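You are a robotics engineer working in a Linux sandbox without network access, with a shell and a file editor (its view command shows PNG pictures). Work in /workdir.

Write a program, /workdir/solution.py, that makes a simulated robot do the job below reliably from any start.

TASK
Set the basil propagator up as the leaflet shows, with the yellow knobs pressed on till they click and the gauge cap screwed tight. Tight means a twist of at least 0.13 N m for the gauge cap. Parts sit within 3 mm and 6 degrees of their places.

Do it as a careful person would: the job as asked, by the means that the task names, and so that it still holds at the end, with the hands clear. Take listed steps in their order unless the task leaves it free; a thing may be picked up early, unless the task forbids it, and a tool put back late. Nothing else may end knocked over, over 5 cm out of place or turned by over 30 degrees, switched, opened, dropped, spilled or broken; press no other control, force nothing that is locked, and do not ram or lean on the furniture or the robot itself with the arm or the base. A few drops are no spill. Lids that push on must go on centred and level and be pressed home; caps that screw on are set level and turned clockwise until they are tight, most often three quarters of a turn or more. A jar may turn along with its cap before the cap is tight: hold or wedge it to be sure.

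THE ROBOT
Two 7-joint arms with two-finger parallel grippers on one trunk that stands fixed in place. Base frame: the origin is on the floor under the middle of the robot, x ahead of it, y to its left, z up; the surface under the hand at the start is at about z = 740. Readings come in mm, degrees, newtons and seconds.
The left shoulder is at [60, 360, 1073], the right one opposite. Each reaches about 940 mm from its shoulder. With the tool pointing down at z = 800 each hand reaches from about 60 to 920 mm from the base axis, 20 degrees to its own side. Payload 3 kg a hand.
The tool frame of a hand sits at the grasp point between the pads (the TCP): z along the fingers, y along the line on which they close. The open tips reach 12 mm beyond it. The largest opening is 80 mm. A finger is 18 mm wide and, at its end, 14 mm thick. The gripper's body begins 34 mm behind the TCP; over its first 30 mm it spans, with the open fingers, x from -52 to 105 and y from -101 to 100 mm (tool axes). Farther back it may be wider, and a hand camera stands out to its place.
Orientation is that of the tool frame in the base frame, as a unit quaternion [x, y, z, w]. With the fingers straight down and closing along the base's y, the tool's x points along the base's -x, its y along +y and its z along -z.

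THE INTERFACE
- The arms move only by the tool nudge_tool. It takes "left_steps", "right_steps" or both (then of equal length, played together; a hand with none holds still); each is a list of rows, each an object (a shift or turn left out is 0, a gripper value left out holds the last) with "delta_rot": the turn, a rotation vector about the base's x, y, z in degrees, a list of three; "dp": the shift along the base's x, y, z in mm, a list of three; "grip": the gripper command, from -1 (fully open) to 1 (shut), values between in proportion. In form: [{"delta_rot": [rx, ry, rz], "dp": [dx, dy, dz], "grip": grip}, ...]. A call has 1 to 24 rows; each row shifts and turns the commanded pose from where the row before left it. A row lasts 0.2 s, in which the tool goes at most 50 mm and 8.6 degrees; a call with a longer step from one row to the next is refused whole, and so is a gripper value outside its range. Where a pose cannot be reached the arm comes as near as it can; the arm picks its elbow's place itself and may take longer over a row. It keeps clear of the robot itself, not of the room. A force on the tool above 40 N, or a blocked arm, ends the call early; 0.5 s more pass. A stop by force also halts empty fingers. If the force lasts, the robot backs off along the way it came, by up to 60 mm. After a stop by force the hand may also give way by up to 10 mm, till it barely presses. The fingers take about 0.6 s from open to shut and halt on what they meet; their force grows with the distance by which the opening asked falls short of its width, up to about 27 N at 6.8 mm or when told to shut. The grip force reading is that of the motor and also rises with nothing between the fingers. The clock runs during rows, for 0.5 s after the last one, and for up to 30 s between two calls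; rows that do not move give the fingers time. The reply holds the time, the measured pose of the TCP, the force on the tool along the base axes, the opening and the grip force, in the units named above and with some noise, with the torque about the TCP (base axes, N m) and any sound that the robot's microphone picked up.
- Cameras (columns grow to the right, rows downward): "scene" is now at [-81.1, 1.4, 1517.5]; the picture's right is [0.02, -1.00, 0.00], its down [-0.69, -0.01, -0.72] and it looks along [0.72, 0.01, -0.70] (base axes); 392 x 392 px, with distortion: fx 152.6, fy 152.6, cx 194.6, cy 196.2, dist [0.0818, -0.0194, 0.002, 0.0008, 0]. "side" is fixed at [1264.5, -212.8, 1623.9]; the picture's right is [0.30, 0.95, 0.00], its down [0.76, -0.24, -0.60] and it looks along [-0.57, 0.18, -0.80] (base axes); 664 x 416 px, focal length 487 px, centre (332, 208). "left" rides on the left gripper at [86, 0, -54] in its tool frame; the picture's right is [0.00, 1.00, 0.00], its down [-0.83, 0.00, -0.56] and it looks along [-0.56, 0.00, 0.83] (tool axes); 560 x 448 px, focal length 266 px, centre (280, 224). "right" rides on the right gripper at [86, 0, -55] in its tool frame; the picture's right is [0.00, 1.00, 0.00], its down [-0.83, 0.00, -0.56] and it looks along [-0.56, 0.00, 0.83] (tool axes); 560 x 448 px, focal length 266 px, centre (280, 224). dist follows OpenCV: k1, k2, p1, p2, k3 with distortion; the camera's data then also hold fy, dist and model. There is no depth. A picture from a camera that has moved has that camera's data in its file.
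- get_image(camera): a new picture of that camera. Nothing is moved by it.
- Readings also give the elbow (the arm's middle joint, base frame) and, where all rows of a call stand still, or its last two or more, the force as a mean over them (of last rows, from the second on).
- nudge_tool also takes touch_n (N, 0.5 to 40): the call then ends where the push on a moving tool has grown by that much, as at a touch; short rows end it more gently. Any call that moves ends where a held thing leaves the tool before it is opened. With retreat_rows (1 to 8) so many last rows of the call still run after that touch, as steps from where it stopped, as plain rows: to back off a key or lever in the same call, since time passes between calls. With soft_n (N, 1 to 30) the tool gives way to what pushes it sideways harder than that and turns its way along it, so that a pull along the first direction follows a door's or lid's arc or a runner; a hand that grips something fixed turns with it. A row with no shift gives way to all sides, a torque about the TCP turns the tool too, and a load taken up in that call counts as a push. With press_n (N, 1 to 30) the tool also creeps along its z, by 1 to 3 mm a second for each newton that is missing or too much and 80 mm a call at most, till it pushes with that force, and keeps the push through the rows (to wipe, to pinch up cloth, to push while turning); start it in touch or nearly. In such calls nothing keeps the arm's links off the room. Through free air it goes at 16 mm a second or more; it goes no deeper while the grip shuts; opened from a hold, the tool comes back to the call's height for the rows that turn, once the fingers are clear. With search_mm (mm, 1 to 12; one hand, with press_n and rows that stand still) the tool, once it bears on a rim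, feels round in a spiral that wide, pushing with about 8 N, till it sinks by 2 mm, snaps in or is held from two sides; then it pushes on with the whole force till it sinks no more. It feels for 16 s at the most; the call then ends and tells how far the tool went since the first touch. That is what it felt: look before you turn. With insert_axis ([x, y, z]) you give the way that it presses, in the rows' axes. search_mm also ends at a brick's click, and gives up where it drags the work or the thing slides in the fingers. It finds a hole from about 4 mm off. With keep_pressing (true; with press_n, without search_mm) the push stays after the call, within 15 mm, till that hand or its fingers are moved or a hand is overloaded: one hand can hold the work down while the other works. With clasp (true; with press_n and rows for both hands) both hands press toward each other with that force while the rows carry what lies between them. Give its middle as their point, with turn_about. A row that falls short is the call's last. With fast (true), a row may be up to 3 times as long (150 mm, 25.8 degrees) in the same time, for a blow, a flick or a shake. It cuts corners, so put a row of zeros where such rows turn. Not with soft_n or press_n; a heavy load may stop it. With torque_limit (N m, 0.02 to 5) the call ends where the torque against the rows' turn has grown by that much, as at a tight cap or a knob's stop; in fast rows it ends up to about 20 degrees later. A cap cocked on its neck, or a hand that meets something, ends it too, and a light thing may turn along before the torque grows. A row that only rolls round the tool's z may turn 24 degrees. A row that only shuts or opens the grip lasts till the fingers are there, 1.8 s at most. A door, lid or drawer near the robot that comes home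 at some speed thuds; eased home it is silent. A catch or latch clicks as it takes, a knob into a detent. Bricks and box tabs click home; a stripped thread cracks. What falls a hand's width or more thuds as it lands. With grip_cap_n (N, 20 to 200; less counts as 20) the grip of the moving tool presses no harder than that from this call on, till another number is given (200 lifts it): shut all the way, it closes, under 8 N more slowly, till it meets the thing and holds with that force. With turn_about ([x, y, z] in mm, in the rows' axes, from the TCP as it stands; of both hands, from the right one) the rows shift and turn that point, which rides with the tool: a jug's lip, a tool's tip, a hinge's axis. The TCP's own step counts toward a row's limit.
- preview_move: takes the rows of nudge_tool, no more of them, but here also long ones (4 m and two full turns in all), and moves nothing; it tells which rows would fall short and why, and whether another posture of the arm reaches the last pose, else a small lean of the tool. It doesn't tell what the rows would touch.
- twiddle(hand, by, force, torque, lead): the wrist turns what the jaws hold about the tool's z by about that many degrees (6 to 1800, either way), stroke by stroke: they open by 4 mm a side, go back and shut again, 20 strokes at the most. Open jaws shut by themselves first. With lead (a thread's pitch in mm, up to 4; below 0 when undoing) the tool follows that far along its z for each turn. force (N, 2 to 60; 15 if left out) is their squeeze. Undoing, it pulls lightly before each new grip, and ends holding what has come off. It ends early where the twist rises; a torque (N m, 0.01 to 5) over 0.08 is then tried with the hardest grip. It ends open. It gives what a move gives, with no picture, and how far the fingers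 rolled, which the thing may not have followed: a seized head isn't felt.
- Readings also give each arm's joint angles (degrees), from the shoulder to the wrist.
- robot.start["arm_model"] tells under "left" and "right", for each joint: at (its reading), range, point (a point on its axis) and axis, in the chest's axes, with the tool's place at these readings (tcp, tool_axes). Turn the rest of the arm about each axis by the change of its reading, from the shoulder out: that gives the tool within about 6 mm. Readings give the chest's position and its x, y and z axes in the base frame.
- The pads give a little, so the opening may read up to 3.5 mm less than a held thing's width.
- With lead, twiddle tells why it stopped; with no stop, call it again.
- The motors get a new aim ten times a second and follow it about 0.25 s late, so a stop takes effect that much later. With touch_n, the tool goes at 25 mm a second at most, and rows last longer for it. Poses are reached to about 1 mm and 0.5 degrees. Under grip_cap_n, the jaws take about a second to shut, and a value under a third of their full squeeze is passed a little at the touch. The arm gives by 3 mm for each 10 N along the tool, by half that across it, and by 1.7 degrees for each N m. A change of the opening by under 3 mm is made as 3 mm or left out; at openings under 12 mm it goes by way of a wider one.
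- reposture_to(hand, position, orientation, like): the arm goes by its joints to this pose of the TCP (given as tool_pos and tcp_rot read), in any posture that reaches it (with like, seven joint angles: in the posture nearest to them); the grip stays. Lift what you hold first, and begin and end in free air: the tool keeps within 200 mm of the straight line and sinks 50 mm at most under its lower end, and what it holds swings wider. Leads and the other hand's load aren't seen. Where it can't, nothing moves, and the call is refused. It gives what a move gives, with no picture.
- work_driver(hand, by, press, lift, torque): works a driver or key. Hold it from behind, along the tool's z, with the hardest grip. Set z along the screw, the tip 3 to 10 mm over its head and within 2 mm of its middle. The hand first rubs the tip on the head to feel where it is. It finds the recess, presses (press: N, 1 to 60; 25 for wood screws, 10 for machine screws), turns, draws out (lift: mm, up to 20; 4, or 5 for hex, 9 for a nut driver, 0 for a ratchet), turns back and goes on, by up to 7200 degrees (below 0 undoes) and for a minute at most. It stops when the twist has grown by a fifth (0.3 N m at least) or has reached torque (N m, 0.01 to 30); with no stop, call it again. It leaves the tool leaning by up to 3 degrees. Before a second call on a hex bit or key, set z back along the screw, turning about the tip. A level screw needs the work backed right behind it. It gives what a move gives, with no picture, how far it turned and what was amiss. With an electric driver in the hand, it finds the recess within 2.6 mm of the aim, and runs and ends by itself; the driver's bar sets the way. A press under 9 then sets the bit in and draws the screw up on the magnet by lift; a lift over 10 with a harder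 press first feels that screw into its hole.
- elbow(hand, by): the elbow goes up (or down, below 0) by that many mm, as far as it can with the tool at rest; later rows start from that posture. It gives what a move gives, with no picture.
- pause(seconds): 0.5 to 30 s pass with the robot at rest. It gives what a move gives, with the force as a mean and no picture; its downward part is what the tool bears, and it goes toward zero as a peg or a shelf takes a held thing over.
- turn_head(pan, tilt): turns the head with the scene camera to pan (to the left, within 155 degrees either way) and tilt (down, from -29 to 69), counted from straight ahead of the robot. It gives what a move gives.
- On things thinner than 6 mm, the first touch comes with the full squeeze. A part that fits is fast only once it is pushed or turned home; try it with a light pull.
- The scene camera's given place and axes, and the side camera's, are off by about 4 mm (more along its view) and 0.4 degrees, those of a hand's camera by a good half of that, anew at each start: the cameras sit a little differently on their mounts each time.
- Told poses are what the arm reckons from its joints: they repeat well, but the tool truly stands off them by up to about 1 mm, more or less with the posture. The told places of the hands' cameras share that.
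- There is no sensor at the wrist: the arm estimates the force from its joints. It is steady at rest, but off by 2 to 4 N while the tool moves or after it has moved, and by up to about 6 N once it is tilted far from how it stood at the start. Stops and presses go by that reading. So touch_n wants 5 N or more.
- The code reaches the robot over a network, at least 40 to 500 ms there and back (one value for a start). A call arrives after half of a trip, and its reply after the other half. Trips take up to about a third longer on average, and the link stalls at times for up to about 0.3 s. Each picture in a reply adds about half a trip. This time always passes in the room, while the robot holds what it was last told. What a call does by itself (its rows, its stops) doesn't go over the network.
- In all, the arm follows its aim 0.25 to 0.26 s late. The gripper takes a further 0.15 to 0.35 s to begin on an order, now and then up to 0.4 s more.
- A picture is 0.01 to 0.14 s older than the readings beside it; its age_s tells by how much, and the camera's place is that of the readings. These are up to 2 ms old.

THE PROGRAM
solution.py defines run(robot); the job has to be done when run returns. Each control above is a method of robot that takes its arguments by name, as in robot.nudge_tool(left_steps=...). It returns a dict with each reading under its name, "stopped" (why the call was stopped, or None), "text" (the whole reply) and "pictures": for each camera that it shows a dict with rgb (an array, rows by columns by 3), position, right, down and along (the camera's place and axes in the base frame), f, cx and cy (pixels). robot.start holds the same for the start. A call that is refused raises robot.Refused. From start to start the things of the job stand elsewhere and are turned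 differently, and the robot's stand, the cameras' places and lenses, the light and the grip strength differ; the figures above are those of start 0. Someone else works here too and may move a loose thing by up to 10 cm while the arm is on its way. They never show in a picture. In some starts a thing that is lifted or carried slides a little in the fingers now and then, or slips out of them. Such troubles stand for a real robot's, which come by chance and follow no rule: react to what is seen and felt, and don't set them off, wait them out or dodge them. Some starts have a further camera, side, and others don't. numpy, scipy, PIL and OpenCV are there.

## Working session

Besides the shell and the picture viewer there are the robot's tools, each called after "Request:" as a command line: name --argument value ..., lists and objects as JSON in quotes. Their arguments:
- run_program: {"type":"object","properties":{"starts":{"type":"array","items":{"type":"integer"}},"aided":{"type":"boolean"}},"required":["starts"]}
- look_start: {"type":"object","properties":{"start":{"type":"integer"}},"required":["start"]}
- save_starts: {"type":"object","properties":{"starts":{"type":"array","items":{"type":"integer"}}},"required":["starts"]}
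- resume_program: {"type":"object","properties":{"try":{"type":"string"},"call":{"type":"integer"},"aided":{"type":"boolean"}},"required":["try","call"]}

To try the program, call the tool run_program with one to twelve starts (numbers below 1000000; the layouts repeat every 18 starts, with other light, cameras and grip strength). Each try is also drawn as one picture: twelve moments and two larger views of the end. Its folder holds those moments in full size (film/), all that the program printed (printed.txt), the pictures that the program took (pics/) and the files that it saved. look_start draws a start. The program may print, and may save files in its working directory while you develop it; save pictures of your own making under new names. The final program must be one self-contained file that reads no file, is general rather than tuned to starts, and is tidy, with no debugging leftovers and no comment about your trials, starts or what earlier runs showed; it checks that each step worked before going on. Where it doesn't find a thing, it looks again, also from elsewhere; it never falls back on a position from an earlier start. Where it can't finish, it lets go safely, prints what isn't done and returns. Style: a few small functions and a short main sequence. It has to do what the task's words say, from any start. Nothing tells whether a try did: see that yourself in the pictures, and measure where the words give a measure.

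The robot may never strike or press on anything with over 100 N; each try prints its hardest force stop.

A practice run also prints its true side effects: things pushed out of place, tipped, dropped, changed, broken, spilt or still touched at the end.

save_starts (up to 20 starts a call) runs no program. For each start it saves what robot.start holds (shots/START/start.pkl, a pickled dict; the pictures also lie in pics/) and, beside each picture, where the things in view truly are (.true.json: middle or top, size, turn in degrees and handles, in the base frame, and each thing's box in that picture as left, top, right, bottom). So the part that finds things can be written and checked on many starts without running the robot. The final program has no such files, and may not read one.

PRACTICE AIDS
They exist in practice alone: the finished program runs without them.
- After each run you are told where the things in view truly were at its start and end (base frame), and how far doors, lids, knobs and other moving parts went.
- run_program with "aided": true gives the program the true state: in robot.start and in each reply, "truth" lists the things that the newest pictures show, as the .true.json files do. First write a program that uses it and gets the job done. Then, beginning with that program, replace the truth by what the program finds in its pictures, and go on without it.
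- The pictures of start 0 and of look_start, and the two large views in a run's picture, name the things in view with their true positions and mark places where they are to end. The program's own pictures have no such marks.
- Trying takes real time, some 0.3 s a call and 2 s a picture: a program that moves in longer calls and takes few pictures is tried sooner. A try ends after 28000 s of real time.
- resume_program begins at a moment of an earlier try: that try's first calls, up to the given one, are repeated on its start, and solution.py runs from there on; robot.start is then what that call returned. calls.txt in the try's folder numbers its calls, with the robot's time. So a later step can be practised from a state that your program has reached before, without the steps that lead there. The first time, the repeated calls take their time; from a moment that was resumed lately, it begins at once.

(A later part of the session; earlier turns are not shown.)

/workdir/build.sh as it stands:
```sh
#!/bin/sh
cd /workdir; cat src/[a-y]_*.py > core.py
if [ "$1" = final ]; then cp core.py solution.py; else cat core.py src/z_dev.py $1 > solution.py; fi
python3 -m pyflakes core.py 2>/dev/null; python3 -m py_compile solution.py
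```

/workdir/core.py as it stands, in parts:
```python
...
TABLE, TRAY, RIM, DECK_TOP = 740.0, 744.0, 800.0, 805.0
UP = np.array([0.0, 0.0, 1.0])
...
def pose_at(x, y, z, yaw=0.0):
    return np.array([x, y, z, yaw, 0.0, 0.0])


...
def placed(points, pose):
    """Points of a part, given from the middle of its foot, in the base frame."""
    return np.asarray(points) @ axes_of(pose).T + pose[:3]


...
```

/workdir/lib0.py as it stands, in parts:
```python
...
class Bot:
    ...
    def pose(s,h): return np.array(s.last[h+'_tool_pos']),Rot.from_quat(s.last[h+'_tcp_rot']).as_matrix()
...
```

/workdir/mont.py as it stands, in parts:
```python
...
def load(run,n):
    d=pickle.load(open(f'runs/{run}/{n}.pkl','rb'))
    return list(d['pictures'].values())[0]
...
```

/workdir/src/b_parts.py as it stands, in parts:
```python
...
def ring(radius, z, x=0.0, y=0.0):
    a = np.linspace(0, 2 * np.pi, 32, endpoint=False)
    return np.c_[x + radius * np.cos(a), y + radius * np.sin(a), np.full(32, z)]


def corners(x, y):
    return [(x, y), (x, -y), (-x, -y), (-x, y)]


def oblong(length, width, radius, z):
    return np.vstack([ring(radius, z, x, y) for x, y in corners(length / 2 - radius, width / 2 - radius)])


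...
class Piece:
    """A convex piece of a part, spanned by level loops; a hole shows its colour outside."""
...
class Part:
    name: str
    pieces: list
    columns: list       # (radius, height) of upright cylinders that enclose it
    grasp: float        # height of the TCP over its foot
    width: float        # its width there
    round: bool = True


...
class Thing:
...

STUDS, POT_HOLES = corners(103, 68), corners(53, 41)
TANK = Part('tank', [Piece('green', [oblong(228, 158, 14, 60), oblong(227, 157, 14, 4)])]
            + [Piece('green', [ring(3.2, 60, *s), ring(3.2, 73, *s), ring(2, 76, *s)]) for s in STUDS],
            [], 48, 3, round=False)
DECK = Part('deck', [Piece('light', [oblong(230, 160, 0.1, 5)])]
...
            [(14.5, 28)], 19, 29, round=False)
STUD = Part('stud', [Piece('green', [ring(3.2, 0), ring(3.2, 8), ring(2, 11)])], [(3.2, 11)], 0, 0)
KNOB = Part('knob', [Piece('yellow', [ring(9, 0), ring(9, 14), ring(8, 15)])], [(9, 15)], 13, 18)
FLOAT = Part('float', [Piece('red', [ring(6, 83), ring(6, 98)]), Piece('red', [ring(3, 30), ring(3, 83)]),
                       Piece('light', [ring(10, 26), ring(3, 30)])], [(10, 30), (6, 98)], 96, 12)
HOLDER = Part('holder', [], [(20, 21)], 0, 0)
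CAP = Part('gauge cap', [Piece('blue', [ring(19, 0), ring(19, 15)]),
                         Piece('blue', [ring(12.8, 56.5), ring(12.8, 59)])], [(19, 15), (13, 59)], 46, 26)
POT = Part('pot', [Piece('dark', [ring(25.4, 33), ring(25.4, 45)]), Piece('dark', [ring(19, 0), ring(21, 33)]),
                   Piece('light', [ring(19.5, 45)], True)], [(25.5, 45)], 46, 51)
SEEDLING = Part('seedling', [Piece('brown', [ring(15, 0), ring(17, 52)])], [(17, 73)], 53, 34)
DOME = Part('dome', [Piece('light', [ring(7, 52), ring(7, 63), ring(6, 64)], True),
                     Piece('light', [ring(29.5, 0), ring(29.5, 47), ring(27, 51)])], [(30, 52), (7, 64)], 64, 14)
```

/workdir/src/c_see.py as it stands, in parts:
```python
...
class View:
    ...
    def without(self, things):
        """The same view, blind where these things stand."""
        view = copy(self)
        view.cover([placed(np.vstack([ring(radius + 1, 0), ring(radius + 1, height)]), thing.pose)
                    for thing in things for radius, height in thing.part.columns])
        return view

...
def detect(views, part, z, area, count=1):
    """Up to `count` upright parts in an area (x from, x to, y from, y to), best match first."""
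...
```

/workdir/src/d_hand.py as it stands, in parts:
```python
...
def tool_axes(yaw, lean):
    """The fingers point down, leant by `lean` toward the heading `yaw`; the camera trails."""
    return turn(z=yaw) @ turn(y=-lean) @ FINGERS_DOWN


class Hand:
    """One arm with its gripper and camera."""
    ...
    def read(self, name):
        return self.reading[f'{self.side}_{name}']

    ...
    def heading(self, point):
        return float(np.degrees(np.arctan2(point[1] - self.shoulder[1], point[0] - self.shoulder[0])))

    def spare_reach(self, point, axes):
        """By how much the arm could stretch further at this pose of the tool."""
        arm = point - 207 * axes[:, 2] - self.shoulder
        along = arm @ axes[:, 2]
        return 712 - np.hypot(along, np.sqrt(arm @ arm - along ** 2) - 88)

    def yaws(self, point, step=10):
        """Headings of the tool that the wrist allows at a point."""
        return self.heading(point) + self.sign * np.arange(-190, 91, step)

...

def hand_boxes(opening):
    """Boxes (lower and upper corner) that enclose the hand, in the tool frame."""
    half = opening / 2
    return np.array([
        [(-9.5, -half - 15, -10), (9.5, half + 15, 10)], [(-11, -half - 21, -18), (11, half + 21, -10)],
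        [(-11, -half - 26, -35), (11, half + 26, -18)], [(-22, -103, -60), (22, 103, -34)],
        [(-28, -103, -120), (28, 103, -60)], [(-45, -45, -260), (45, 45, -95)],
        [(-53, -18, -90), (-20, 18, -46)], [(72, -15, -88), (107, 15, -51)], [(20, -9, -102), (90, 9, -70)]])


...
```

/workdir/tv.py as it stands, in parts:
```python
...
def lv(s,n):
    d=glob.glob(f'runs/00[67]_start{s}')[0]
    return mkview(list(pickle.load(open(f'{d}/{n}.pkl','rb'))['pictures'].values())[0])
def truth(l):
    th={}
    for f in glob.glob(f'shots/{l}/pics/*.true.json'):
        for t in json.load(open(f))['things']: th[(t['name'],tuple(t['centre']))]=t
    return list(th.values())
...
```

```bash
cd /workdir && sed -n '/KNOB 0/,$p' runs/009_start1/log.txt | grep -v -E '^#.*\] Tz [-0-9.]+ w [0-9.]+ $' | cut -c1-200 | sed 's/the force on the tool changed.*//' | head -130
```

```text
KNOB 0 Plan(lean=0, pick_yaw=np.float64(28.59760518665799), place_yaw=np.float64(-31.14857795971459), gap=np.float64(8.17892571577443)) [772.7 216.4 744.    0.    0.    0. ]
  look 21 left tcp [772.8 217.  910.1] yaw 29 lean 0 w 27.2
  fit knob v[21] -> [773.  216.1 744.    0.    0.    0. ] d [ 0.2 -0.3  0.   0.   0.   0. ] m 0.97 
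  look 22 left tcp [772.8 215.9 796.9] yaw 29 lean 0 w 27.2
  fit knob v[21, 22] -> [773.3 216.2 743.3   0.    0.    0. ] d [ 0.3  0.2 -0.7  0.   0.   0. ] m 0.99 
  look 23 left tcp [773.4 216.3 756.7] yaw 29 lean 0 w 16.6
  fit knob v[23] -> [773.3 216.7 743.3   0.    0.    0. ] d [0.  0.5 0.  0.  0.  0. ] m 1.00 
held [-0.   0.5 13.4] 16.6
  look 24 left tcp [558.5  58.  841.4] yaw -31 lean 0 w 16.6
  fit knob v[24] -> [559.2  58.5 827.3 -60.4   0.2   1.7] d [ 0.5  0.2 -0.6  0.   0.1  1.5] m 0.80 
  fit stud v[24] -> [559.2  58.  805.    0.    0.    0. ] d [-0.1 -0.3  0.   0.   0.   0. ] m 0.93 
#97 141.9 nudge l n8 {'touch_n': 5} [559.2, 57.9, 820.0] F [-1.0, 1.0, 3.1] Tz -0.04 w 16.6 stopped in row 8 (left hand): 
touch [0.3 0.2 1.6]
  look 25 left tcp [559.3  57.8 820. ] yaw -31 lean 0 w 16.6
  look 26 left tcp [559.1  58.3 844.9] yaw -31 lean 0 w 27.8
  fit knob v[26] -> [560.   57.7 805.5   0.    0.6   0.1] d [ 0.8 -0.4  0.5  0.   0.6  0.1] m 1.00 
#106 150.3 nudge l n8 {'touch_n': 5} [559.0, 57.5, 834.6] F [-0.9, 1.8, 2.7] Tz -0.04 w 0.0 stopped in row 6 (left hand): 
touch [-0.2 -0.5  4.6]
push [ 0.1 -0.1  4.5] [-1.18, 0.55, 6.28]
push [ 0.2 -0.3  4.4] [-1.91, 1.3, 9.02]
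push [ 0.2 -0.4  4.3] [-2.75, 2.11, 11.43]
push [ 0.3 -0.5  4.2] [-4.14, 3.26, 15.84]
push [ 0.3 -0.5  4.1] [-4.78, 3.8, 18.13]
#112 157.3 nudge l n3  [559.0, 57.6, 833.4] F [-4.0, 3.3, 20.4] Tz -0.05 w 0.0 heard: snap
push [-0.2 -0.4  3.4] [-3.76, 2.82, 19.81]
push [-0.1 -0.4  3.4] [-4.79, 4.03, 22.84]
push [ 0.  -0.4  3.3] [-6.14, 3.59, 26.7]
  look 27 left tcp [559.   58.  852.7] yaw -31 lean 0 w 40.0
  fit knob v[27] -> [560.5  57.9 804.    0.   -0.    0.7] d [ 1.4 -0.1 -1.   0.  -0.   0.7] m 1.00 
KNOB 1 Plan(lean=0, pick_yaw=np.float64(-5.888425832743577), place_yaw=np.float64(-25.380775275008734), gap=np.float64(16.631995700358733)) [775.1 156.6 744.    0.    0.    0. ]
  look 28 left tcp [775.  156.1 910. ] yaw -6 lean 0 w 26.9
  fit knob v[28] -> [775.3 156.5 744.    0.    0.    0. ] d [ 0.3 -0.1  0.   0.   0.   0. ] m 1.00 
  look 29 left tcp [775.3 156.6 797.2] yaw -6 lean 0 w 26.9
  fit knob v[28, 29] -> [775.5 156.  743.6   0.    0.    0. ] d [ 0.2 -0.5 -0.4  0.   0.   0. ] m 1.00 
  look 30 left tcp [776.2 155.7 756.4] yaw -6 lean 0 w 17.0
  fit knob v[30] -> [775.5 156.3 743.6   0.    0.    0. ] d [-0.   0.3  0.   0.   0.   0. ] m 1.00 
held [ 0.8  0.6 12.8] 17.0
  look 31 left tcp [695.   57.4 840.3] yaw -25 lean 0 w 17.0
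  fit knob v[31] -> [695.   58.3 827.4 -19.8   0.4   0.8] d [ 0.4  0.1 -0.   0.   0.2  1.1] m 1.00 
  fit stud v[31] -> [694.7  59.4 805.    0.    0.    0. ] d [-0.6  0.7  0.   0.   0.   0. ] m 0.90 
touch [ 0.4 -0.1  2.1]
  look 32 left tcp [695.6  58.5 819.9] yaw -25 lean 0 w 17.0
#141 191.0 nudge l n12 {'press_n': 30, 'insert_axis': [0, 0, -1]} [696.6, 58.0, 818.4] F [-8.1, 4.0, 29.7] Tz -0.04 w 17.0 heard: snap
press [ 1.5 -0.6  0.6]
  look 33 left tcp [696.8  57.9 818.4] yaw -25 lean 0 w 17.0
  look 34 left tcp [694.6  58.4 826.9] yaw -25 lean 0 w 28.2
  fit knob v[34] -> [697.3  58.6 805.2   0.    0.    1.1] d [ 2.6 -0.8  0.2  0.   0.   1.1] m 0.81 
touch [ 1.1  0.7 -1.8]
push [ 1.2  0.9 -2.8] [1.71, 0.06, 1.6]
push [ 1.   0.7 -2.8] [2.37, 1.35, 4.72]
push [ 1.1  0.7 -2.8] [-0.77, 1.2, 7.36]
push [ 1.1  0.7 -2.8] [-0.2, 1.4, 9.96]
push [ 1.1  0.7 -2.8] [-0.47, 1.65, 12.06]
push [ 1.2  0.6 -2.8] [-1.91, 2.49, 15.47]
push [ 1.3  0.6 -2.8] [-2.75, 2.91, 17.63]
push [ 1.4  0.5 -2.8] [-4.36, 3.78, 21.01]
  look 35 left tcp [695.1  59.5 845.3] yaw -25 lean 0 w 39.7
  fit knob v[35] -> [700.2  63.3 805.7   0.   -0.4   2. ] d [ 5.5  3.9  0.7  0.  -0.4  2. ] m 0.92 
KNOB 2 Plan(lean=6, pick_yaw=np.float64(-30.271639278673987), place_yaw=np.float64(-38.58889333344202), gap=np.float64(14.294553027675429)) [804.6 356.6 744.    0.    0.    0. ]
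  look 36 left tcp [804.5 356.2 910.2] yaw -30 lean 6 w 26.6
  fit knob v[36] -> [805.1 355.7 744.    0.    0.    0. ] d [ 0.5 -0.8  0.   0.   0.   0. ] m 1.00 
  look 37 left tcp [804.9 356.4 797.5] yaw -30 lean 6 w 26.6
  fit knob v[36, 37] -> [805.4 355.3 743.2   0.    0.    0. ] d [ 0.3 -0.4 -0.8  0.   0.   0. ] m 1.00 
#172 226.6 nudge l n4 {'touch_n': 7} [805.5, 355.7, 763.8] F [1.8, -0.6, 1.2] Tz -0.09 w 26.6 stopped in row 4 (left hand): 
  look 38 left tcp [804.8 355.8 763.8] yaw -30 lean 6 w 16.6
  fit knob v[38] -> [806.1 356.1 743.2   0.    0.    0. ] d [0.7 0.8 0.  0.  0.  0. ] m 0.98 
held [ 1.3  0.8 20.6] 16.6
  look 39 left tcp [ 694.6 -147.9  849.2] yaw -39 lean 6 w 16.6
  fit knob v[39] -> [ 695.6 -147.7  828.3   -8.9   -0.6    0.1] d [ 0.   0.1 -0.3  0.  -0.5 -0.8] m 1.00 
  fit stud v[39] -> [ 695.9 -147.3  805.     0.     0.     0. ] d [0. 0. 0. 0. 0. 0.] m 0.00 
#182 240.1 nudge l n8 {'touch_n': 5} [695.5, -147.7, 836.3] F [0.7, 1.1, 0.4] Tz 0.02 w 16.6 stopped in row 6 (left hand): 
touch [ 0.6 -0.3 10.7]
  look 40 left tcp [ 694.4 -147.6  836.2] yaw -39 lean 6 w 16.6
  look 41 left tcp [ 694.7 -147.1  860.9] yaw -39 lean 6 w 27.8
  fit knob v[41] -> [ 695.9 -147.6  811.1    0.     0.4   -0.2] d [ 0.1 -0.4  6.1  0.   0.4 -0.2] m 0.11 
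touch [ 0.4  0.3 -1.5]
push [ 0.4  0.3 -1.5] [1.22, 1.43, 6.03]
push [ 0.4  0.3 -1.5] [0.44, 2.02, 7.61]
push [ 0.4  0.3 -1.6] [-1.22, 3.26, 10.76]
push [ 0.4  0.3 -1.6] [-1.95, 3.8, 12.31]
push [ 0.5  0.2 -1.6] [-3.28, 4.73, 15.36]
push [ 0.6  0.1 -1.6] [-3.94, 5.17, 16.92]
push [ 0.8 -0.  -1.6] [-3.17, 5.26, 19.49]
push [ 0.8 -0.  -1.6] [-4.27, 6.05, 21.18]
  look 42 left tcp [ 695.6 -147.1  845.5] yaw -39 lean 6 w 40.0
  fit knob v[42] -> [ 696.  -147.   803.9    0.    -0.    -0.2] d [ 0.1  0.2 -1.1  0.  -0.  -0.2] m 0.12 
KNOB 3 Plan(lean=0, pick_yaw=np.float64(40.45838538838798), place_yaw=np.float64(-45.449828895672), gap=np.float64(13.188186922164265)) [849.7 366.4 744.    0.    0.    0. ]
  look 43 left tcp [850.7 366.1 909.9] yaw 40 lean 0 w 26.9
  fit knob v[43] -> [848.  362.1 744.    0.    0.    0. ] d [-1.7 -4.3  0.   0.   0.   0. ] m 0.97 
  look 44 left tcp [848.3 361.8 796.9] yaw 40 lean 0 w 26.9
  fit knob v[43, 44] -> [848.2 362.2 743.5   0.    0.    0. ] d [ 0.2  0.1 -0.5  0.   0.   0. ] m 0.99 
#214 277.1 nudge l n4 {'touch_n': 7} [847.7, 362.5, 763.4] F [0.6, 0.9, 0.9] Tz -0.02 w 26.9 stopped in row 4 (left hand): 
  look 45 left tcp [848.8 362.2 763.4] yaw 40 lean 0 w 16.6
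  fit knob v[45] -> [849.1 362.6 743.5   0.    0.    0. ] d [0.9 0.4 0.  0.  0.  0. ] m 1.00 
held [-0.5  0.1 19.9] 16.6
  look 46 left tcp [ 559.7 -147.7  848.2] yaw -45 lean 0 w 16.6
  fit knob v[46] -> [ 560.2 -147.5  827.5  -85.9   -0.5    0. ] d [ 0.1  0.4 -0.8  0.  -0.7  0. ] m 1.00 
  fit stud v[46] -> [ 559.9 -147.5  805.     0.     0.     0. ] d [0.1 0.1 0.  0.  0.  0. ] m 0.00 
#225 292.1 nudge l n8 {'touch_n': 5} [559.2, -147.2, 835.5] F [-0.6, -1.2, 2.7] Tz -0.1 w 16.6 stopped in row 4 (left hand): 
touch [-0.3  0.1 10.6]
  look 47 left tcp [ 559.2 -147.2  835.5] yaw -45 lean 0 w 16.6
press [ 1.5 -3.1  9.4]
  look 48 left tcp [ 561.1 -150.4  834.3] yaw -45 lean 0 w 16.6
  look 49 left tcp [ 559.8 -146.4  842.3] yaw -45 lean 0 w 27.8
  fit knob v[49] -> [ 556.9 -151.4  806.3    0.     0.9   -0.3] d [-3.  -3.8  1.3  0.   0.9 -0.3] m 0.27 
#237 305.1 nudge l n9 {'touch_n': 5} [559.8, -148.1, 835.4] F [1.3, -2.0, 1.1] Tz -0.04 w 0.0 stopped in row 6 (left hand): 
touch [-0.1 -0.6  5.4]
push [-0.1 -0.6  5.2] [0.59, -1.79, 2.58]
push [-0.  -1.   5.1] [0.0, -0.53, 6.68]
push [ 0.2 -1.3  5. ] [-0.53, 0.37, 9.04]
push [ 0.4 -1.   4.9] [-1.11, 0.41, 9.69]
push [ 0.5 -1.2  4.8] [-0.57, 0.79, 13.79]
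push [ 0.3 -1.2  4.8] [-0.64, 0.63, 15.84]
push [ 0.6 -1.5  4.8] [-3.6, 2.55, 20.42]
push [ 0.4 -1.7  4.8] [-2.55, 2.54, 21.3]
  look 50 left tcp [ 560.  -148.   853.5] yaw -45 lean 0 w 40.0
  fit knob v[50] -> [ 559.7 -148.1  810.7    0.     0.5   -0.3] d [-0.2 -0.5  5.7  0.   0.5 -0.3] m 0.12 
```

```bash
cd /workdir && python3 dv.py 009_start1 4 0.86 23 24 26 27 32r 33r 34 35 39 40r 46 50
```

```text
(no output)
```

View /workdir/v/m.png

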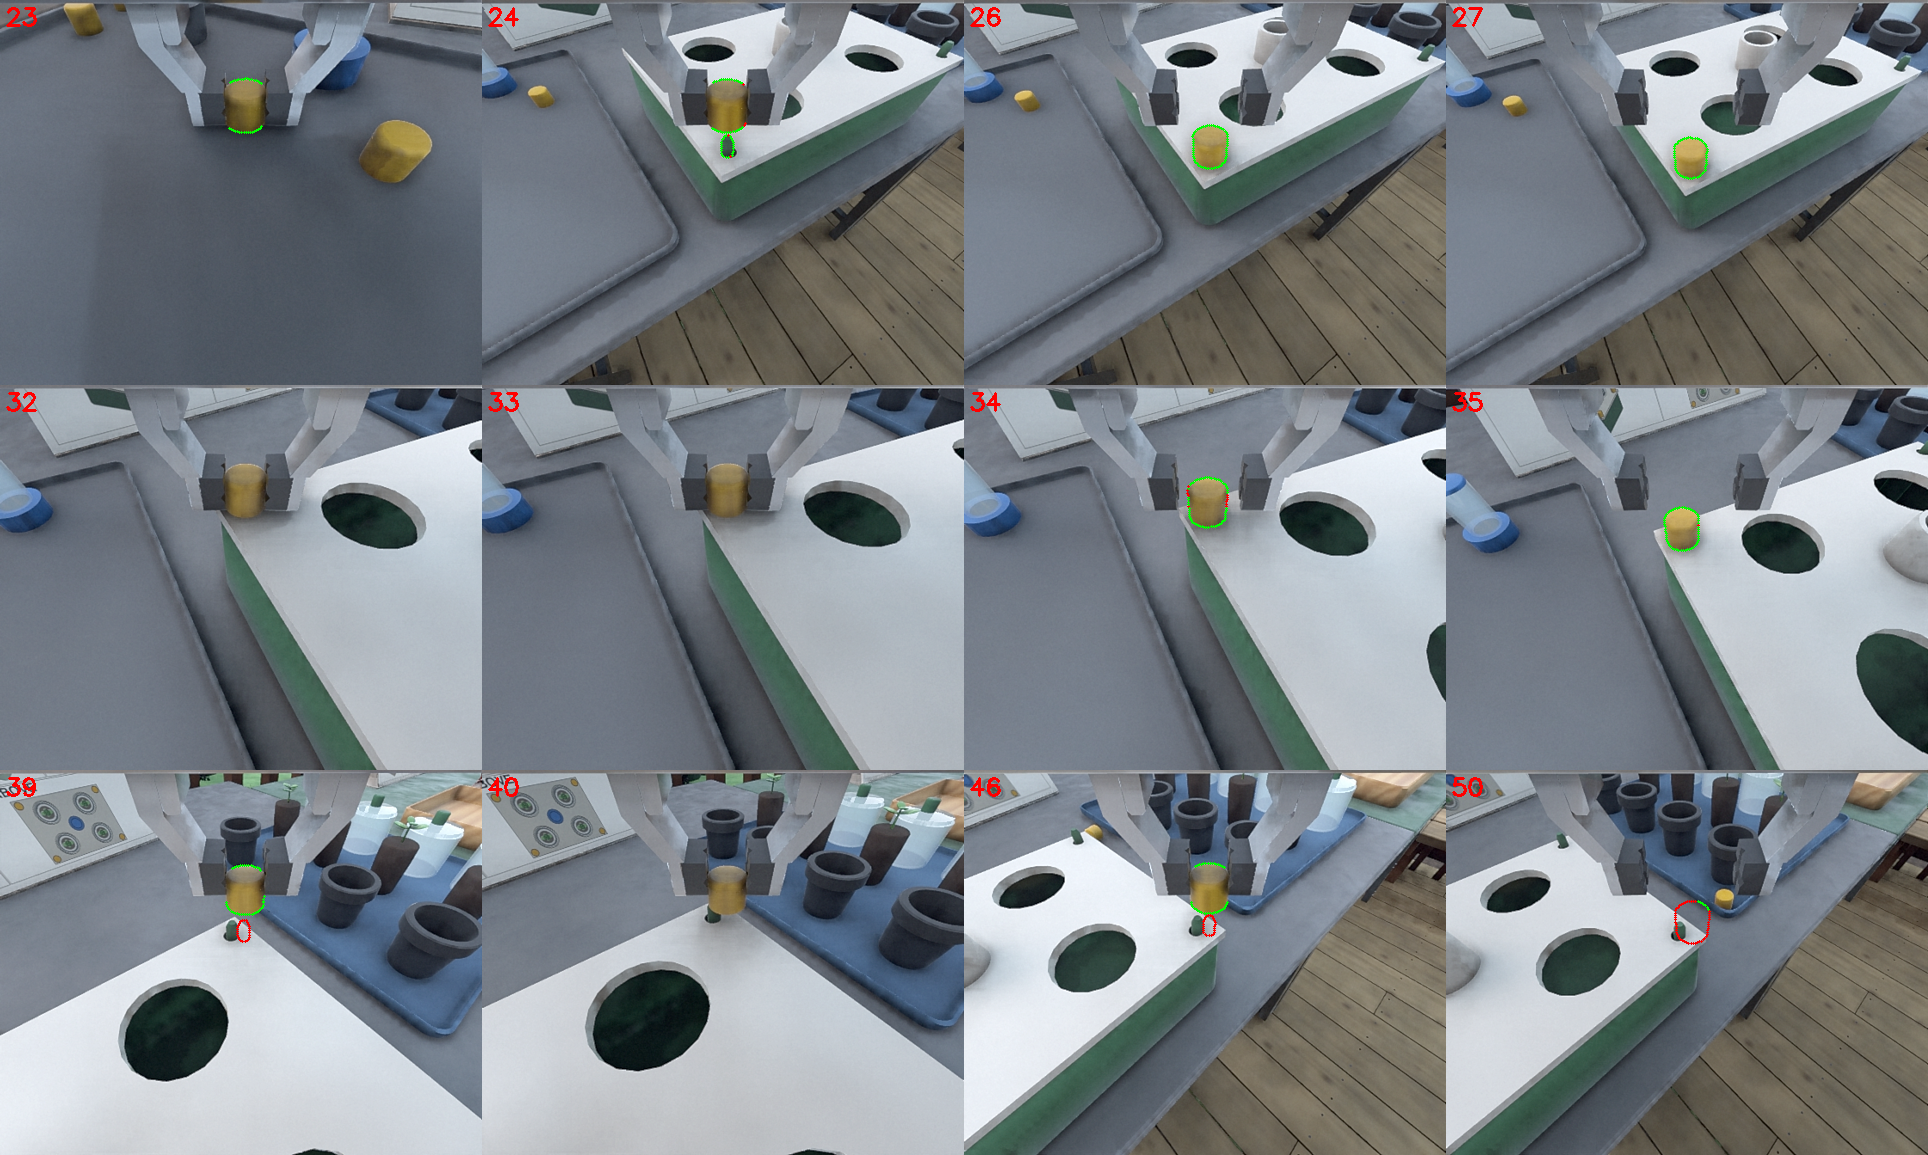

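```bash
cd /workdir && grep -E '^#(16[89]|17[0-3]|21[1-5]) ' runs/009_start1/log.txt | cut -c1-330; cat > /tmp/x.py <<'E'
def run(robot):
    print(list(robot.start)[:40])
    for k in range(9):
        r=robot.nudge_tool(left_steps=[{'dp':[0,0,-2.5]},{},{}])
        print(r['left_tool_pos'],r['left_mean force'],r['left_torque'],r['stopped'])
        if k in (4,8) or r['left_mean force'][2]>10:
            robot.get_image(camera='side');robot.get_image(camera='scene')
        if r['left_mean force'][2]>10: break
    robot.nudge_tool(right_steps=[{'dp':[10,20,-6],'delta_rot':[5,0,0]}]*14)
    robot.nudge_tool(right_steps=[{'dp':[0,0,0],'delta_rot':[0,0,8]}]*1)
E
cp /tmp/x.py solution.py
```

```text
#168 222.3 nudge l n5  [804.9, 356.3, 797.9] F [-0.3, -0.4, 2.0] Tz -0.01 w 26.6 
#171 224.9 nudge l n4  [805.2, 355.8, 776.9] F [1.6, -0.5, 1.6] Tz -0.01 w 26.6 
#172 226.6 nudge l n4 {'touch_n': 7} [805.5, 355.7, 763.8] F [1.8, -0.6, 1.2] Tz -0.09 w 26.6 stopped in row 4 (left hand): the force on the tool changed by as much as was asked; the commanded pose now lies on the row's line, as far along as the tool got
#173 227.6 nudge l n1  [804.8, 355.9, 763.8] F [1.0, 1.4, 4.4] Tz -0.04 w 16.6 
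#212 274.9 nudge l n4  [847.8, 362.6, 776.1] F [-1.2, -1.2, 1.1] Tz 0.03 w 26.9 
#213 275.6 nudge l n1  [847.9, 362.6, 776.3] F [-1.1, -1.2, 1.2] Tz 0.04 w 26.9 
#214 277.1 nudge l n4 {'touch_n': 7} [847.7, 362.5, 763.4] F [0.6, 0.9, 0.9] Tz -0.02 w 26.9 stopped in row 4 (left hand): the force on the tool changed by as much as was asked; the commanded pose now lies on the row's line, as far along as the tool got
#215 278.5 nudge l n1  [848.8, 362.2, 763.4] F [0.4, -0.6, 1.0] Tz 0.03 w 16.6 
```

Request:
resume_program --try "009_start1" --call 171

```text
start 1: the program ran to its end; ended at 239 s after 14 calls; force stops 0; side effects: herb tray a is still touched; picture: runs/010_start1/film.png
truly, at the start (base frame, mm): propagator tank middle [761.0, -56.0, 778.0], turned -10.0 degrees; planting deck middle [649.0, 241.0, 758.0], turned -88.0 degrees; level float middle [827.0, 297.0, 796.0], turned -88.0 degrees; seedling pot middle [630.0, -282.0, 766.0], turned -90.0 degrees; basil seedling middle [630.0, -364.0, 780.0], turned -180.0 degrees; clear dome middle [630.0, -449.0, 776.0], turned -90.0 degrees; seedling pot middle [708.0, -282.0, 766.0], turned -90.0 degrees; basil seedling middle [708.0, -364.0, 780.0], turned -145.0 degrees; clear dome middle [708.0, -449.0, 776.0], turned -90.0 degrees; seedling pot middle [786.0, -281.0, 766.0], turned -90.0 degrees; basil seedling middle [786.0, -363.0, 780.0], turned -110.0 degrees; clear dome middle [786.0, -448.0, 776.0], turned -90.0 degrees; seedling pot middle [864.0, -281.0, 766.0], turned -90.0 degrees; basil seedling middle [864.0, -363.0, 780.0], turned -75.0 degrees; clear dome middle [864.0, -448.0, 776.0], turned -90.0 degrees; locking knob middle [804.0, 356.0, 751.0], turned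 156.0 degrees
truly, at the end (base frame, mm): propagator tank middle [632.0, -40.0, 778.0], turned 90.0 degrees; planting deck middle [632.0, -40.0, 814.0], turned -90.0 degrees; level float middle [828.0, 296.0, 796.0], turned -88.0 degrees; seedling pot middle [630.0, -282.0, 766.0], turned -90.0 degrees; basil seedling middle [630.0, -364.0, 780.0], turned -180.0 degrees; clear dome middle [630.0, -449.0, 776.0], turned -90.0 degrees; seedling pot middle [708.0, -282.0, 766.0], turned -90.0 degrees; basil seedling middle [708.0, -364.0, 780.0], turned -145.0 degrees; clear dome middle [708.0, -449.0, 776.0], turned -90.0 degrees; seedling pot middle [786.0, -281.0, 766.0], turned -90.0 degrees; basil seedling middle [786.0, -363.0, 780.0], turned -110.0 degrees; clear dome middle [786.0, -448.0, 776.0], turned -90.0 degrees; seedling pot middle [864.0, -281.0, 766.0], turned -90.0 degrees; basil seedling middle [864.0, -363.0, 780.0], turned -75.0 degrees; clear dome middle [864.0, -448.0, 776.0], turned -90.0 degrees; locking knob middle [805.0, 355.0, 751.0], turned 155.0 degrees
['stopped', 'text', 'clock', 'left_tool_pos', 'left_tcp_rot', 'left_force', 'left_torque', 'left_gripper_width', 'left_grip_force', 'left_joint angles', 'left_elbow', 'right_tool_pos', 'right_tcp_rot', 'right_force', 'right_torque', 'right_gripper_width', 'right_grip_force', 'right_joint angles', 'right_elbow', "left joints allow a turn about the tool's z of", 'chest position', 'chest axes', 'head pan, tilt', 'pictures', 'arm_model']
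[804.9, 355.3, 775.0] [1.6, -1.01, 2.11] [0.07, 0.1, 0.03] None
[804.8, 355.4, 772.4] [0.7, -0.39, 0.66] [0.02, 0.13, -0.03] None
[804.7, 355.6, 770.0] [1.74, -0.67, 2.09] [-0.02, 0.25, 0.0] None
[805.0, 355.6, 767.3] [1.7, -1.97, 1.47] [0.2, 0.23, -0.05] None
[804.9, 355.7, 764.8] [-0.15, 0.34, 0.73] [0.03, -0.09, -0.04] None
[805.3, 355.6, 763.8] [-0.92, 0.23, 3.15] [0.06, -0.2, -0.03] None
[805.5, 355.7, 763.3] [-4.35, 0.22, 8.08] [0.14, -0.19, 0.04] None
[805.7, 355.7, 762.9] [-6.06, 0.11, 11.38] [0.23, -0.18, 0.08] None
```

```bash
cd /workdir && ls runs/010_start1/pics | tail; python3 - <<'E'
import cv2,glob,numpy as np
f=sorted(glob.glob('runs/010_start1/pics/*side.png'))[-1]
im=cv2.imread(f); print(im.shape)
cv2.imwrite('v/m.png',cv2.resize(im[60:330,380:664],None,fx=4,fy=4,interpolation=cv2.INTER_CUBIC))
E
```

```text
208_side.json
208_side.png
209_scene.json
209_scene.png
213_side.json
213_side.png
214_scene.json
214_scene.png
(416, 664, 3)
```

View /workdir/v/m.png

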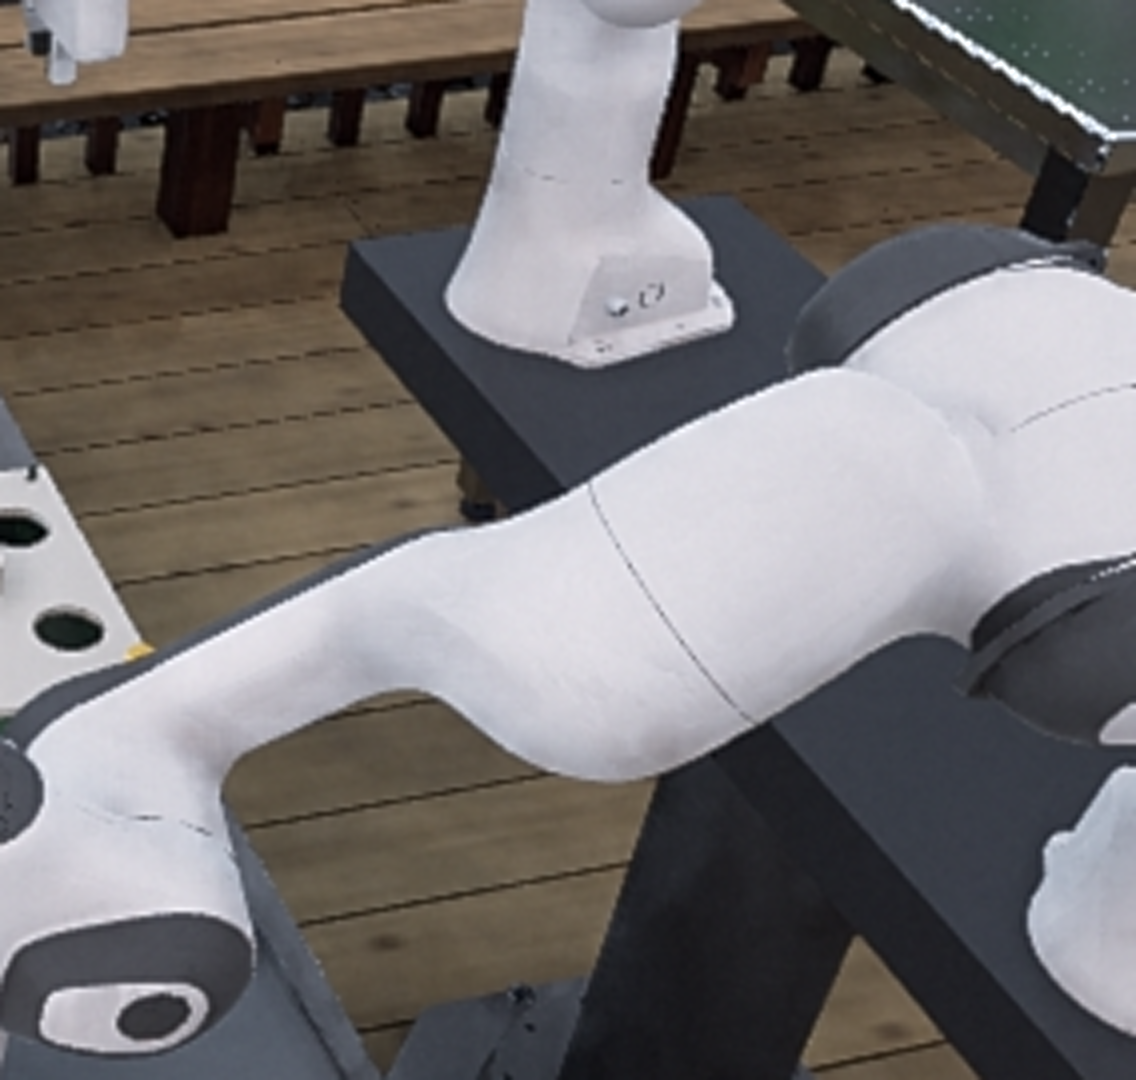

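```bash
cd /workdir && python3 - <<'E'
p='src/b_parts.py'; s=open(p).read()
s=s.replace("    columns: list       # (radius, height) of upright cylinders that enclose it\n    grasp: float        # height of the TCP over its foot\n","    columns: list       # (x, y, radius, height) of upright cylinders that enclose it\n    grasp: float        # height of the fingertips over its foot when it is held\n")
i=s.index("STUDS, POT_HOLES")
s=s[:i]+'''STUDS, POT_HOLES = corners(103, 68), corners(53, 41)
TANK = Part('tank', [Piece('green', [oblong(228, 158, 14, 60), oblong(227, 157, 14, 4)])]
            + [Piece('green', [ring(3.2, 60, *s), ring(3.2, 73, *s), ring(2, 76, *s)]) for s in STUDS],
            [(x, y, 16, 65) for x in range(-100, 101, 25) for y in range(-66, 67, 22) if abs(x) > 90 or abs(y) > 60],
            36, 3, round=False)
DECK = Part('deck', [Piece('light', [oblong(230, 160, 0.1, 5)])]
            + [Piece('light', [ring(22.5, 5, *h)], True) for h in POT_HOLES]
            + [Piece('light', [ring(4.2, 5, *s)], True) for s in STUDS],
            [(0, 0, 14.5, 28)], 8, 30, round=False)
STUD = Part('stud', [Piece('green', [ring(3.2, 0), ring(3.2, 8), ring(2, 11)])], [(0, 0, 3.2, 11)], 0, 0)
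KNOB = Part('knob', [Piece('yellow', [ring(9, 0), ring(9, 14), ring(8, 15)])], [(0, 0, 9, 15)], 3.5, 18)
FLOAT = Part('float', [Piece('red', [ring(6, 83), ring(6, 98)]), Piece('red', [ring(3, 30), ring(3, 83)]),
                       Piece('light', [ring(10, 0), ring(10, 26), ring(3, 30)])], [(0, 0, 10, 30), (0, 0, 6, 98)], 87.5, 12)
HOLDER = Part('holder', [], [(0, 0, 20, 18)], 0, 0)
CAP = Part('gauge cap', [Piece('blue', [ring(19, 0), ring(19, 15)]), Piece('blue', [ring(12.8, 56.5), ring(12.8, 59)])],
           [(0, 0, 19, 15), (0, 0, 13, 59)], 36, 26)
POT = Part('pot', [Piece('dark', [ring(25.4, 33), ring(25.4, 45)]), Piece('dark', [ring(19, 0), ring(21, 33)]),
                   Piece('light', [ring(19.5, 45)], True)], [(0, 0, 25.5, 45)], 35, 51)
SEEDLING = Part('seedling', [Piece('brown', [ring(15, 0), ring(17, 52)])], [(0, 0, 17, 73)], 43.5, 34)
DOME = Part('dome', [Piece('light', [ring(7, 52), ring(7, 63), ring(6, 64)], True),
                     Piece('light', [ring(29.5, 0), ring(29.5, 47), ring(27, 51)])], [(0, 0, 30, 52), (0, 0, 7, 64)], 53.5, 14)


'''
open(p,'w').write(s)
p='src/c_see.py'; s=open(p).read()
s=s.replace('''np.vstack([ring(radius + 1, 0), ring(radius + 1, height)]), thing.pose)
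                    for thing in things for radius, height in thing.part.columns])''','''np.vstack([ring(radius + 1, 0, x, y), ring(radius + 1, height, x, y)]), thing.pose)
                    for thing in things for x, y, radius, height in thing.part.columns])''')
open(p,'w').write(s)
p='src/d_hand.py'; s=open(p).read()
i=s.index("def hand_boxes")
s=s[:i]+'''# ---------------------------------------------------------------- room for the hand

def hand_boxes(opening):
    """Boxes (lower and upper corner) that enclose the hand, in the tool frame."""
    half = opening / 2
    return np.array([
        [(-9.5, -half - 15, -10), (9.5, half + 15, 12)], [(-11, -half - 21, -18), (11, half + 21, -10)],
        [(-11, -half - 26, -35), (11, half + 26, -18)], [(-22, -103, -60), (22, 103, -34)],
        [(-28, -103, -120), (28, 103, -60)], [(-45, -45, -260), (45, 45, -95)],
        [(-53, -18, -90), (-20, 18, -46)], [(72, -15, -88), (107, 15, -51)], [(20, -9, -102), (90, 9, -70)]])


def obstacle_points(things):
    """Points on the columns that enclose the things."""
    return np.vstack([np.zeros((1, 3))] + [
        placed(np.vstack([(x, y, top)] + [ring(radius, z, x, y)[::2] for z in np.arange(top, 0, -6)]), thing.pose)
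        for thing in things for x, y, radius, top in thing.part.columns])


def clearance(tcp, axes, opening, points, floor):
    """The least gap between the hand and the points or, for all but the fingers, the floor."""
    boxes = hand_boxes(opening)
    local = ((points - tcp) @ axes)[:, None]
    gaps = np.linalg.norm(np.maximum(np.maximum(boxes[:, 0] - local, local - boxes[:, 1]), 0), axis=2)
    lowest = tcp[2] + np.minimum(boxes[3:, 0] * axes[2], boxes[3:, 1] * axes[2]).sum(1).min()
    return min(gaps.min(initial=50.0), lowest - floor)


def grasp_point(part, pose, yaw, lean):
    """Where the TCP goes, so that the ends of the pads bear on the part's axis."""
    tips = 12 * np.cos(np.radians(lean)) + 9 * abs(np.sin(np.radians(lean)))
    return pose[:3] + (part.grasp + tips) * UP - 6 * tool_axes(yaw, lean)[:, 2] * [1, 1, 0]


def best_yaw(hand, part, pose, lean, points):
    """The heading with the most room round a part that stands at `pose`, as (merit, gap, yaw)."""
    points = points[(np.linalg.norm((points - pose[:3])[:, :2], axis=1) < 170) & (points[:, 2] > pose[2] + part.grasp - 8)]
    options = [(-99.0, -99.0, 0.0)]
    for yaw in hand.yaws(pose):
        tcp, axes = grasp_point(part, pose, yaw, lean), tool_axes(yaw, lean)
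        if min(hand.spare_reach(tcp, axes), hand.spare_reach(tcp + 60 * UP, axes)) > 0:
            gap = clearance(tcp, axes, part.width + 9, points, TRAY + 8 if pose[2] < 760 else DECK_TOP)
            options.append((min(gap, 7) + 0.15 * min(gap, 14) - abs(yaw - hand.heading(pose)) / 60, gap, yaw))
    return max(options)


@dataclass
class Plan:
    lean: float
    pick_yaw: float
    place_yaw: float
    gap: float


def plan_transfer(hand, part, source, target, things):
    """The most upright way to take a part from `source` to `target` with room for the hand."""
    beside, above = obstacle_points(things), obstacle_points([t for t in things if t.part is not TANK])
    options = []
    for lean in (0, 6, -6, 12, -12, 18, -18, 23, -23, 28, -28, -33):
        pick, place = best_yaw(hand, part, source, lean, beside), best_yaw(hand, part, target, lean, above)
        merit = min(pick[0], place[0]) + 0.3 * (pick[0] + place[0]) - abs(lean) / 6
        options.append((merit, Plan(lean, pick[2], place[2], min(pick[1], place[1]))))
    return max(options, key=lambda option: option[0])[1]


'''
open(p,'w').write(s)
E
./build.sh; cat > tp.py <<'E'
from tv import *
import os
class Fake:
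    start=pickle.load(open('shots/0/start.pkl','rb'))
L=Hand(Fake,'left');R=Hand(Fake,'right')
A=(540,960,80,480)
if not os.path.exists('v/lay.pkl'):
    D={}
    for s in range(100,118):
        vs=[lv(s,'L0'),lv(s,'L1')]
        D[s%18]=([p for p,m in detect(vs,KNOB,744,A,4)[:4]],detect(vs,FLOAT,747,A)[0][0],detect(vs,CAP,744,A)[0][0])
    pickle.dump(D,open('v/lay.pkl','wb'))
D=pickle.load(open('v/lay.pkl','rb'))
for l in range(18):
    kn,fl,cap=D[l]
    T=truth(l); dk=[t for t in T if 'deck' in t['name']][0]['centre']; pt=min([t['centre'] for t in T if 'pot' in t['name']])
    tank=pose_at(min(dk[0]-102,pt[0]-52)+80,dk[1]-288,740,90)
    out=[]
    base=[Thing(HOLDER,fl),Thing(TANK,tank),Thing(DECK,tank+[0,0,60,0,0,0])]
    for k in kn:
        o=f'({k[0]-dk[0]:.0f},{k[1]-dk[1]:.0f})'
        for extra in ([Thing(FLOAT,fl),Thing(CAP,cap)],[Thing(FLOAT,fl)],[Thing(CAP,cap)],[]):
            P=plan_transfer(L,KNOB,k,pose_at(*placed([103,68,65],tank)),base+extra)
            o+=f' l{P.lean}g{P.gap:.0f}'
            if P.gap>5 and abs(P.lean)<20: break
        out.append(o)
    print(l,f'F({fl[0]-dk[0]:.0f},{fl[1]-dk[1]:.0f}) C({cap[0]-dk[0]:.0f},{cap[1]-dk[1]:.0f})',' | '.join(out))
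E
python3 tp.py
```

```text
0 F(176,48) C(178,-52) (120,-32) l0g10 | (120,-92) l0g13 | (140,125) l0g19 | (176,-7) l6g5
1 F(176,55) C(179,-44) (154,113) l6g14 | (198,122) l0g14 | (122,-26) l12g16 | (124,-86) l0g16
2 F(180,49) C(180,-51) (122,-31) l0g10 | (123,-90) l0g15 | (122,89) l0g13 | (242,128) l18g11
3 F(181,39) C(178,-60) (135,17) l6g8 | (122,-38) l0g9 | (119,-98) l0g14 | (132,114) l0g23
4 F(192,56) C(191,-44) (133,-22) l0g10 | (132,-82) l0g15 | (183,130) l0g15 | (127,12) l0g15
5 F(179,56) C(181,-45) (122,-25) l0g7 | (166,104) l-6g11 | (123,-86) l0g15 | (208,10) l23g3 l23g5 l18g10
6 F(182,43) C(178,-57) (190,-7) l6g0 l18g8 | (118,-95) l0g17 | (120,-35) l0g10 | (131,41) l6g9
7 F(181,52) C(181,-49) (214,118) l18g11 | (122,-90) l0g14 | (122,-29) l0g11 | (241,4) l23g0 l23g0 l23g8 l23g15
8 F(174,54) C(176,-46) (118,-27) l0g10 | (119,-87) l0g15 | (129,128) l0g20 | (204,106) l18g7
9 F(177,58) C(180,-39) (133,83) l6g8 | (124,-22) l0g9 | (126,-81) l0g12 | (250,68) l23g0 l23g0 l23g13 l23g14
10 F(178,46) C(177,-51) (120,-88) l0g13 | (128,25) l0g8 | (122,-30) l0g8 | (244,52) l18g0 l18g0 l18g22
11 F(182,40) C(178,-57) (171,108) l0g13 | (128,40) l0g8 | (123,-35) l0g8 | (120,-93) l0g11
12 F(177,55) C(180,-45) (124,-86) l0g16 | (122,-26) l12g16 | (196,110) l6g12 | (245,6) l23g0 l23g0 l23g11 l23g15
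13 F(177,53) C(179,-44) (155,122) l0g14 | (124,-84) l0g15 | (123,-26) l12g15 | (237,25) l12g0 l12g0 l18g14
14 F(176,48) C(174,-50) (113,125) l0g29 | (119,-29) l12g15 | (210,97) l23g7 l23g7 l18g18 | (118,-88) l0g13
15 F(172,60) C(178,-39) (120,-22) l12g15 | (194,127) l6g17 | (123,-81) l0g16 | (234,87) l18g0 l18g0 l18g14
16 F(170,60) C(176,-37) (139,130) l0g14 | (102,82) l0g12 | (119,-21) l12g15 | (122,-79) l0g15
17 F(179,57) C(182,-43) (134,8) l0g10 | (124,-25) l0g10 | (126,-85) l0g16 | (204,108) l18g10
```

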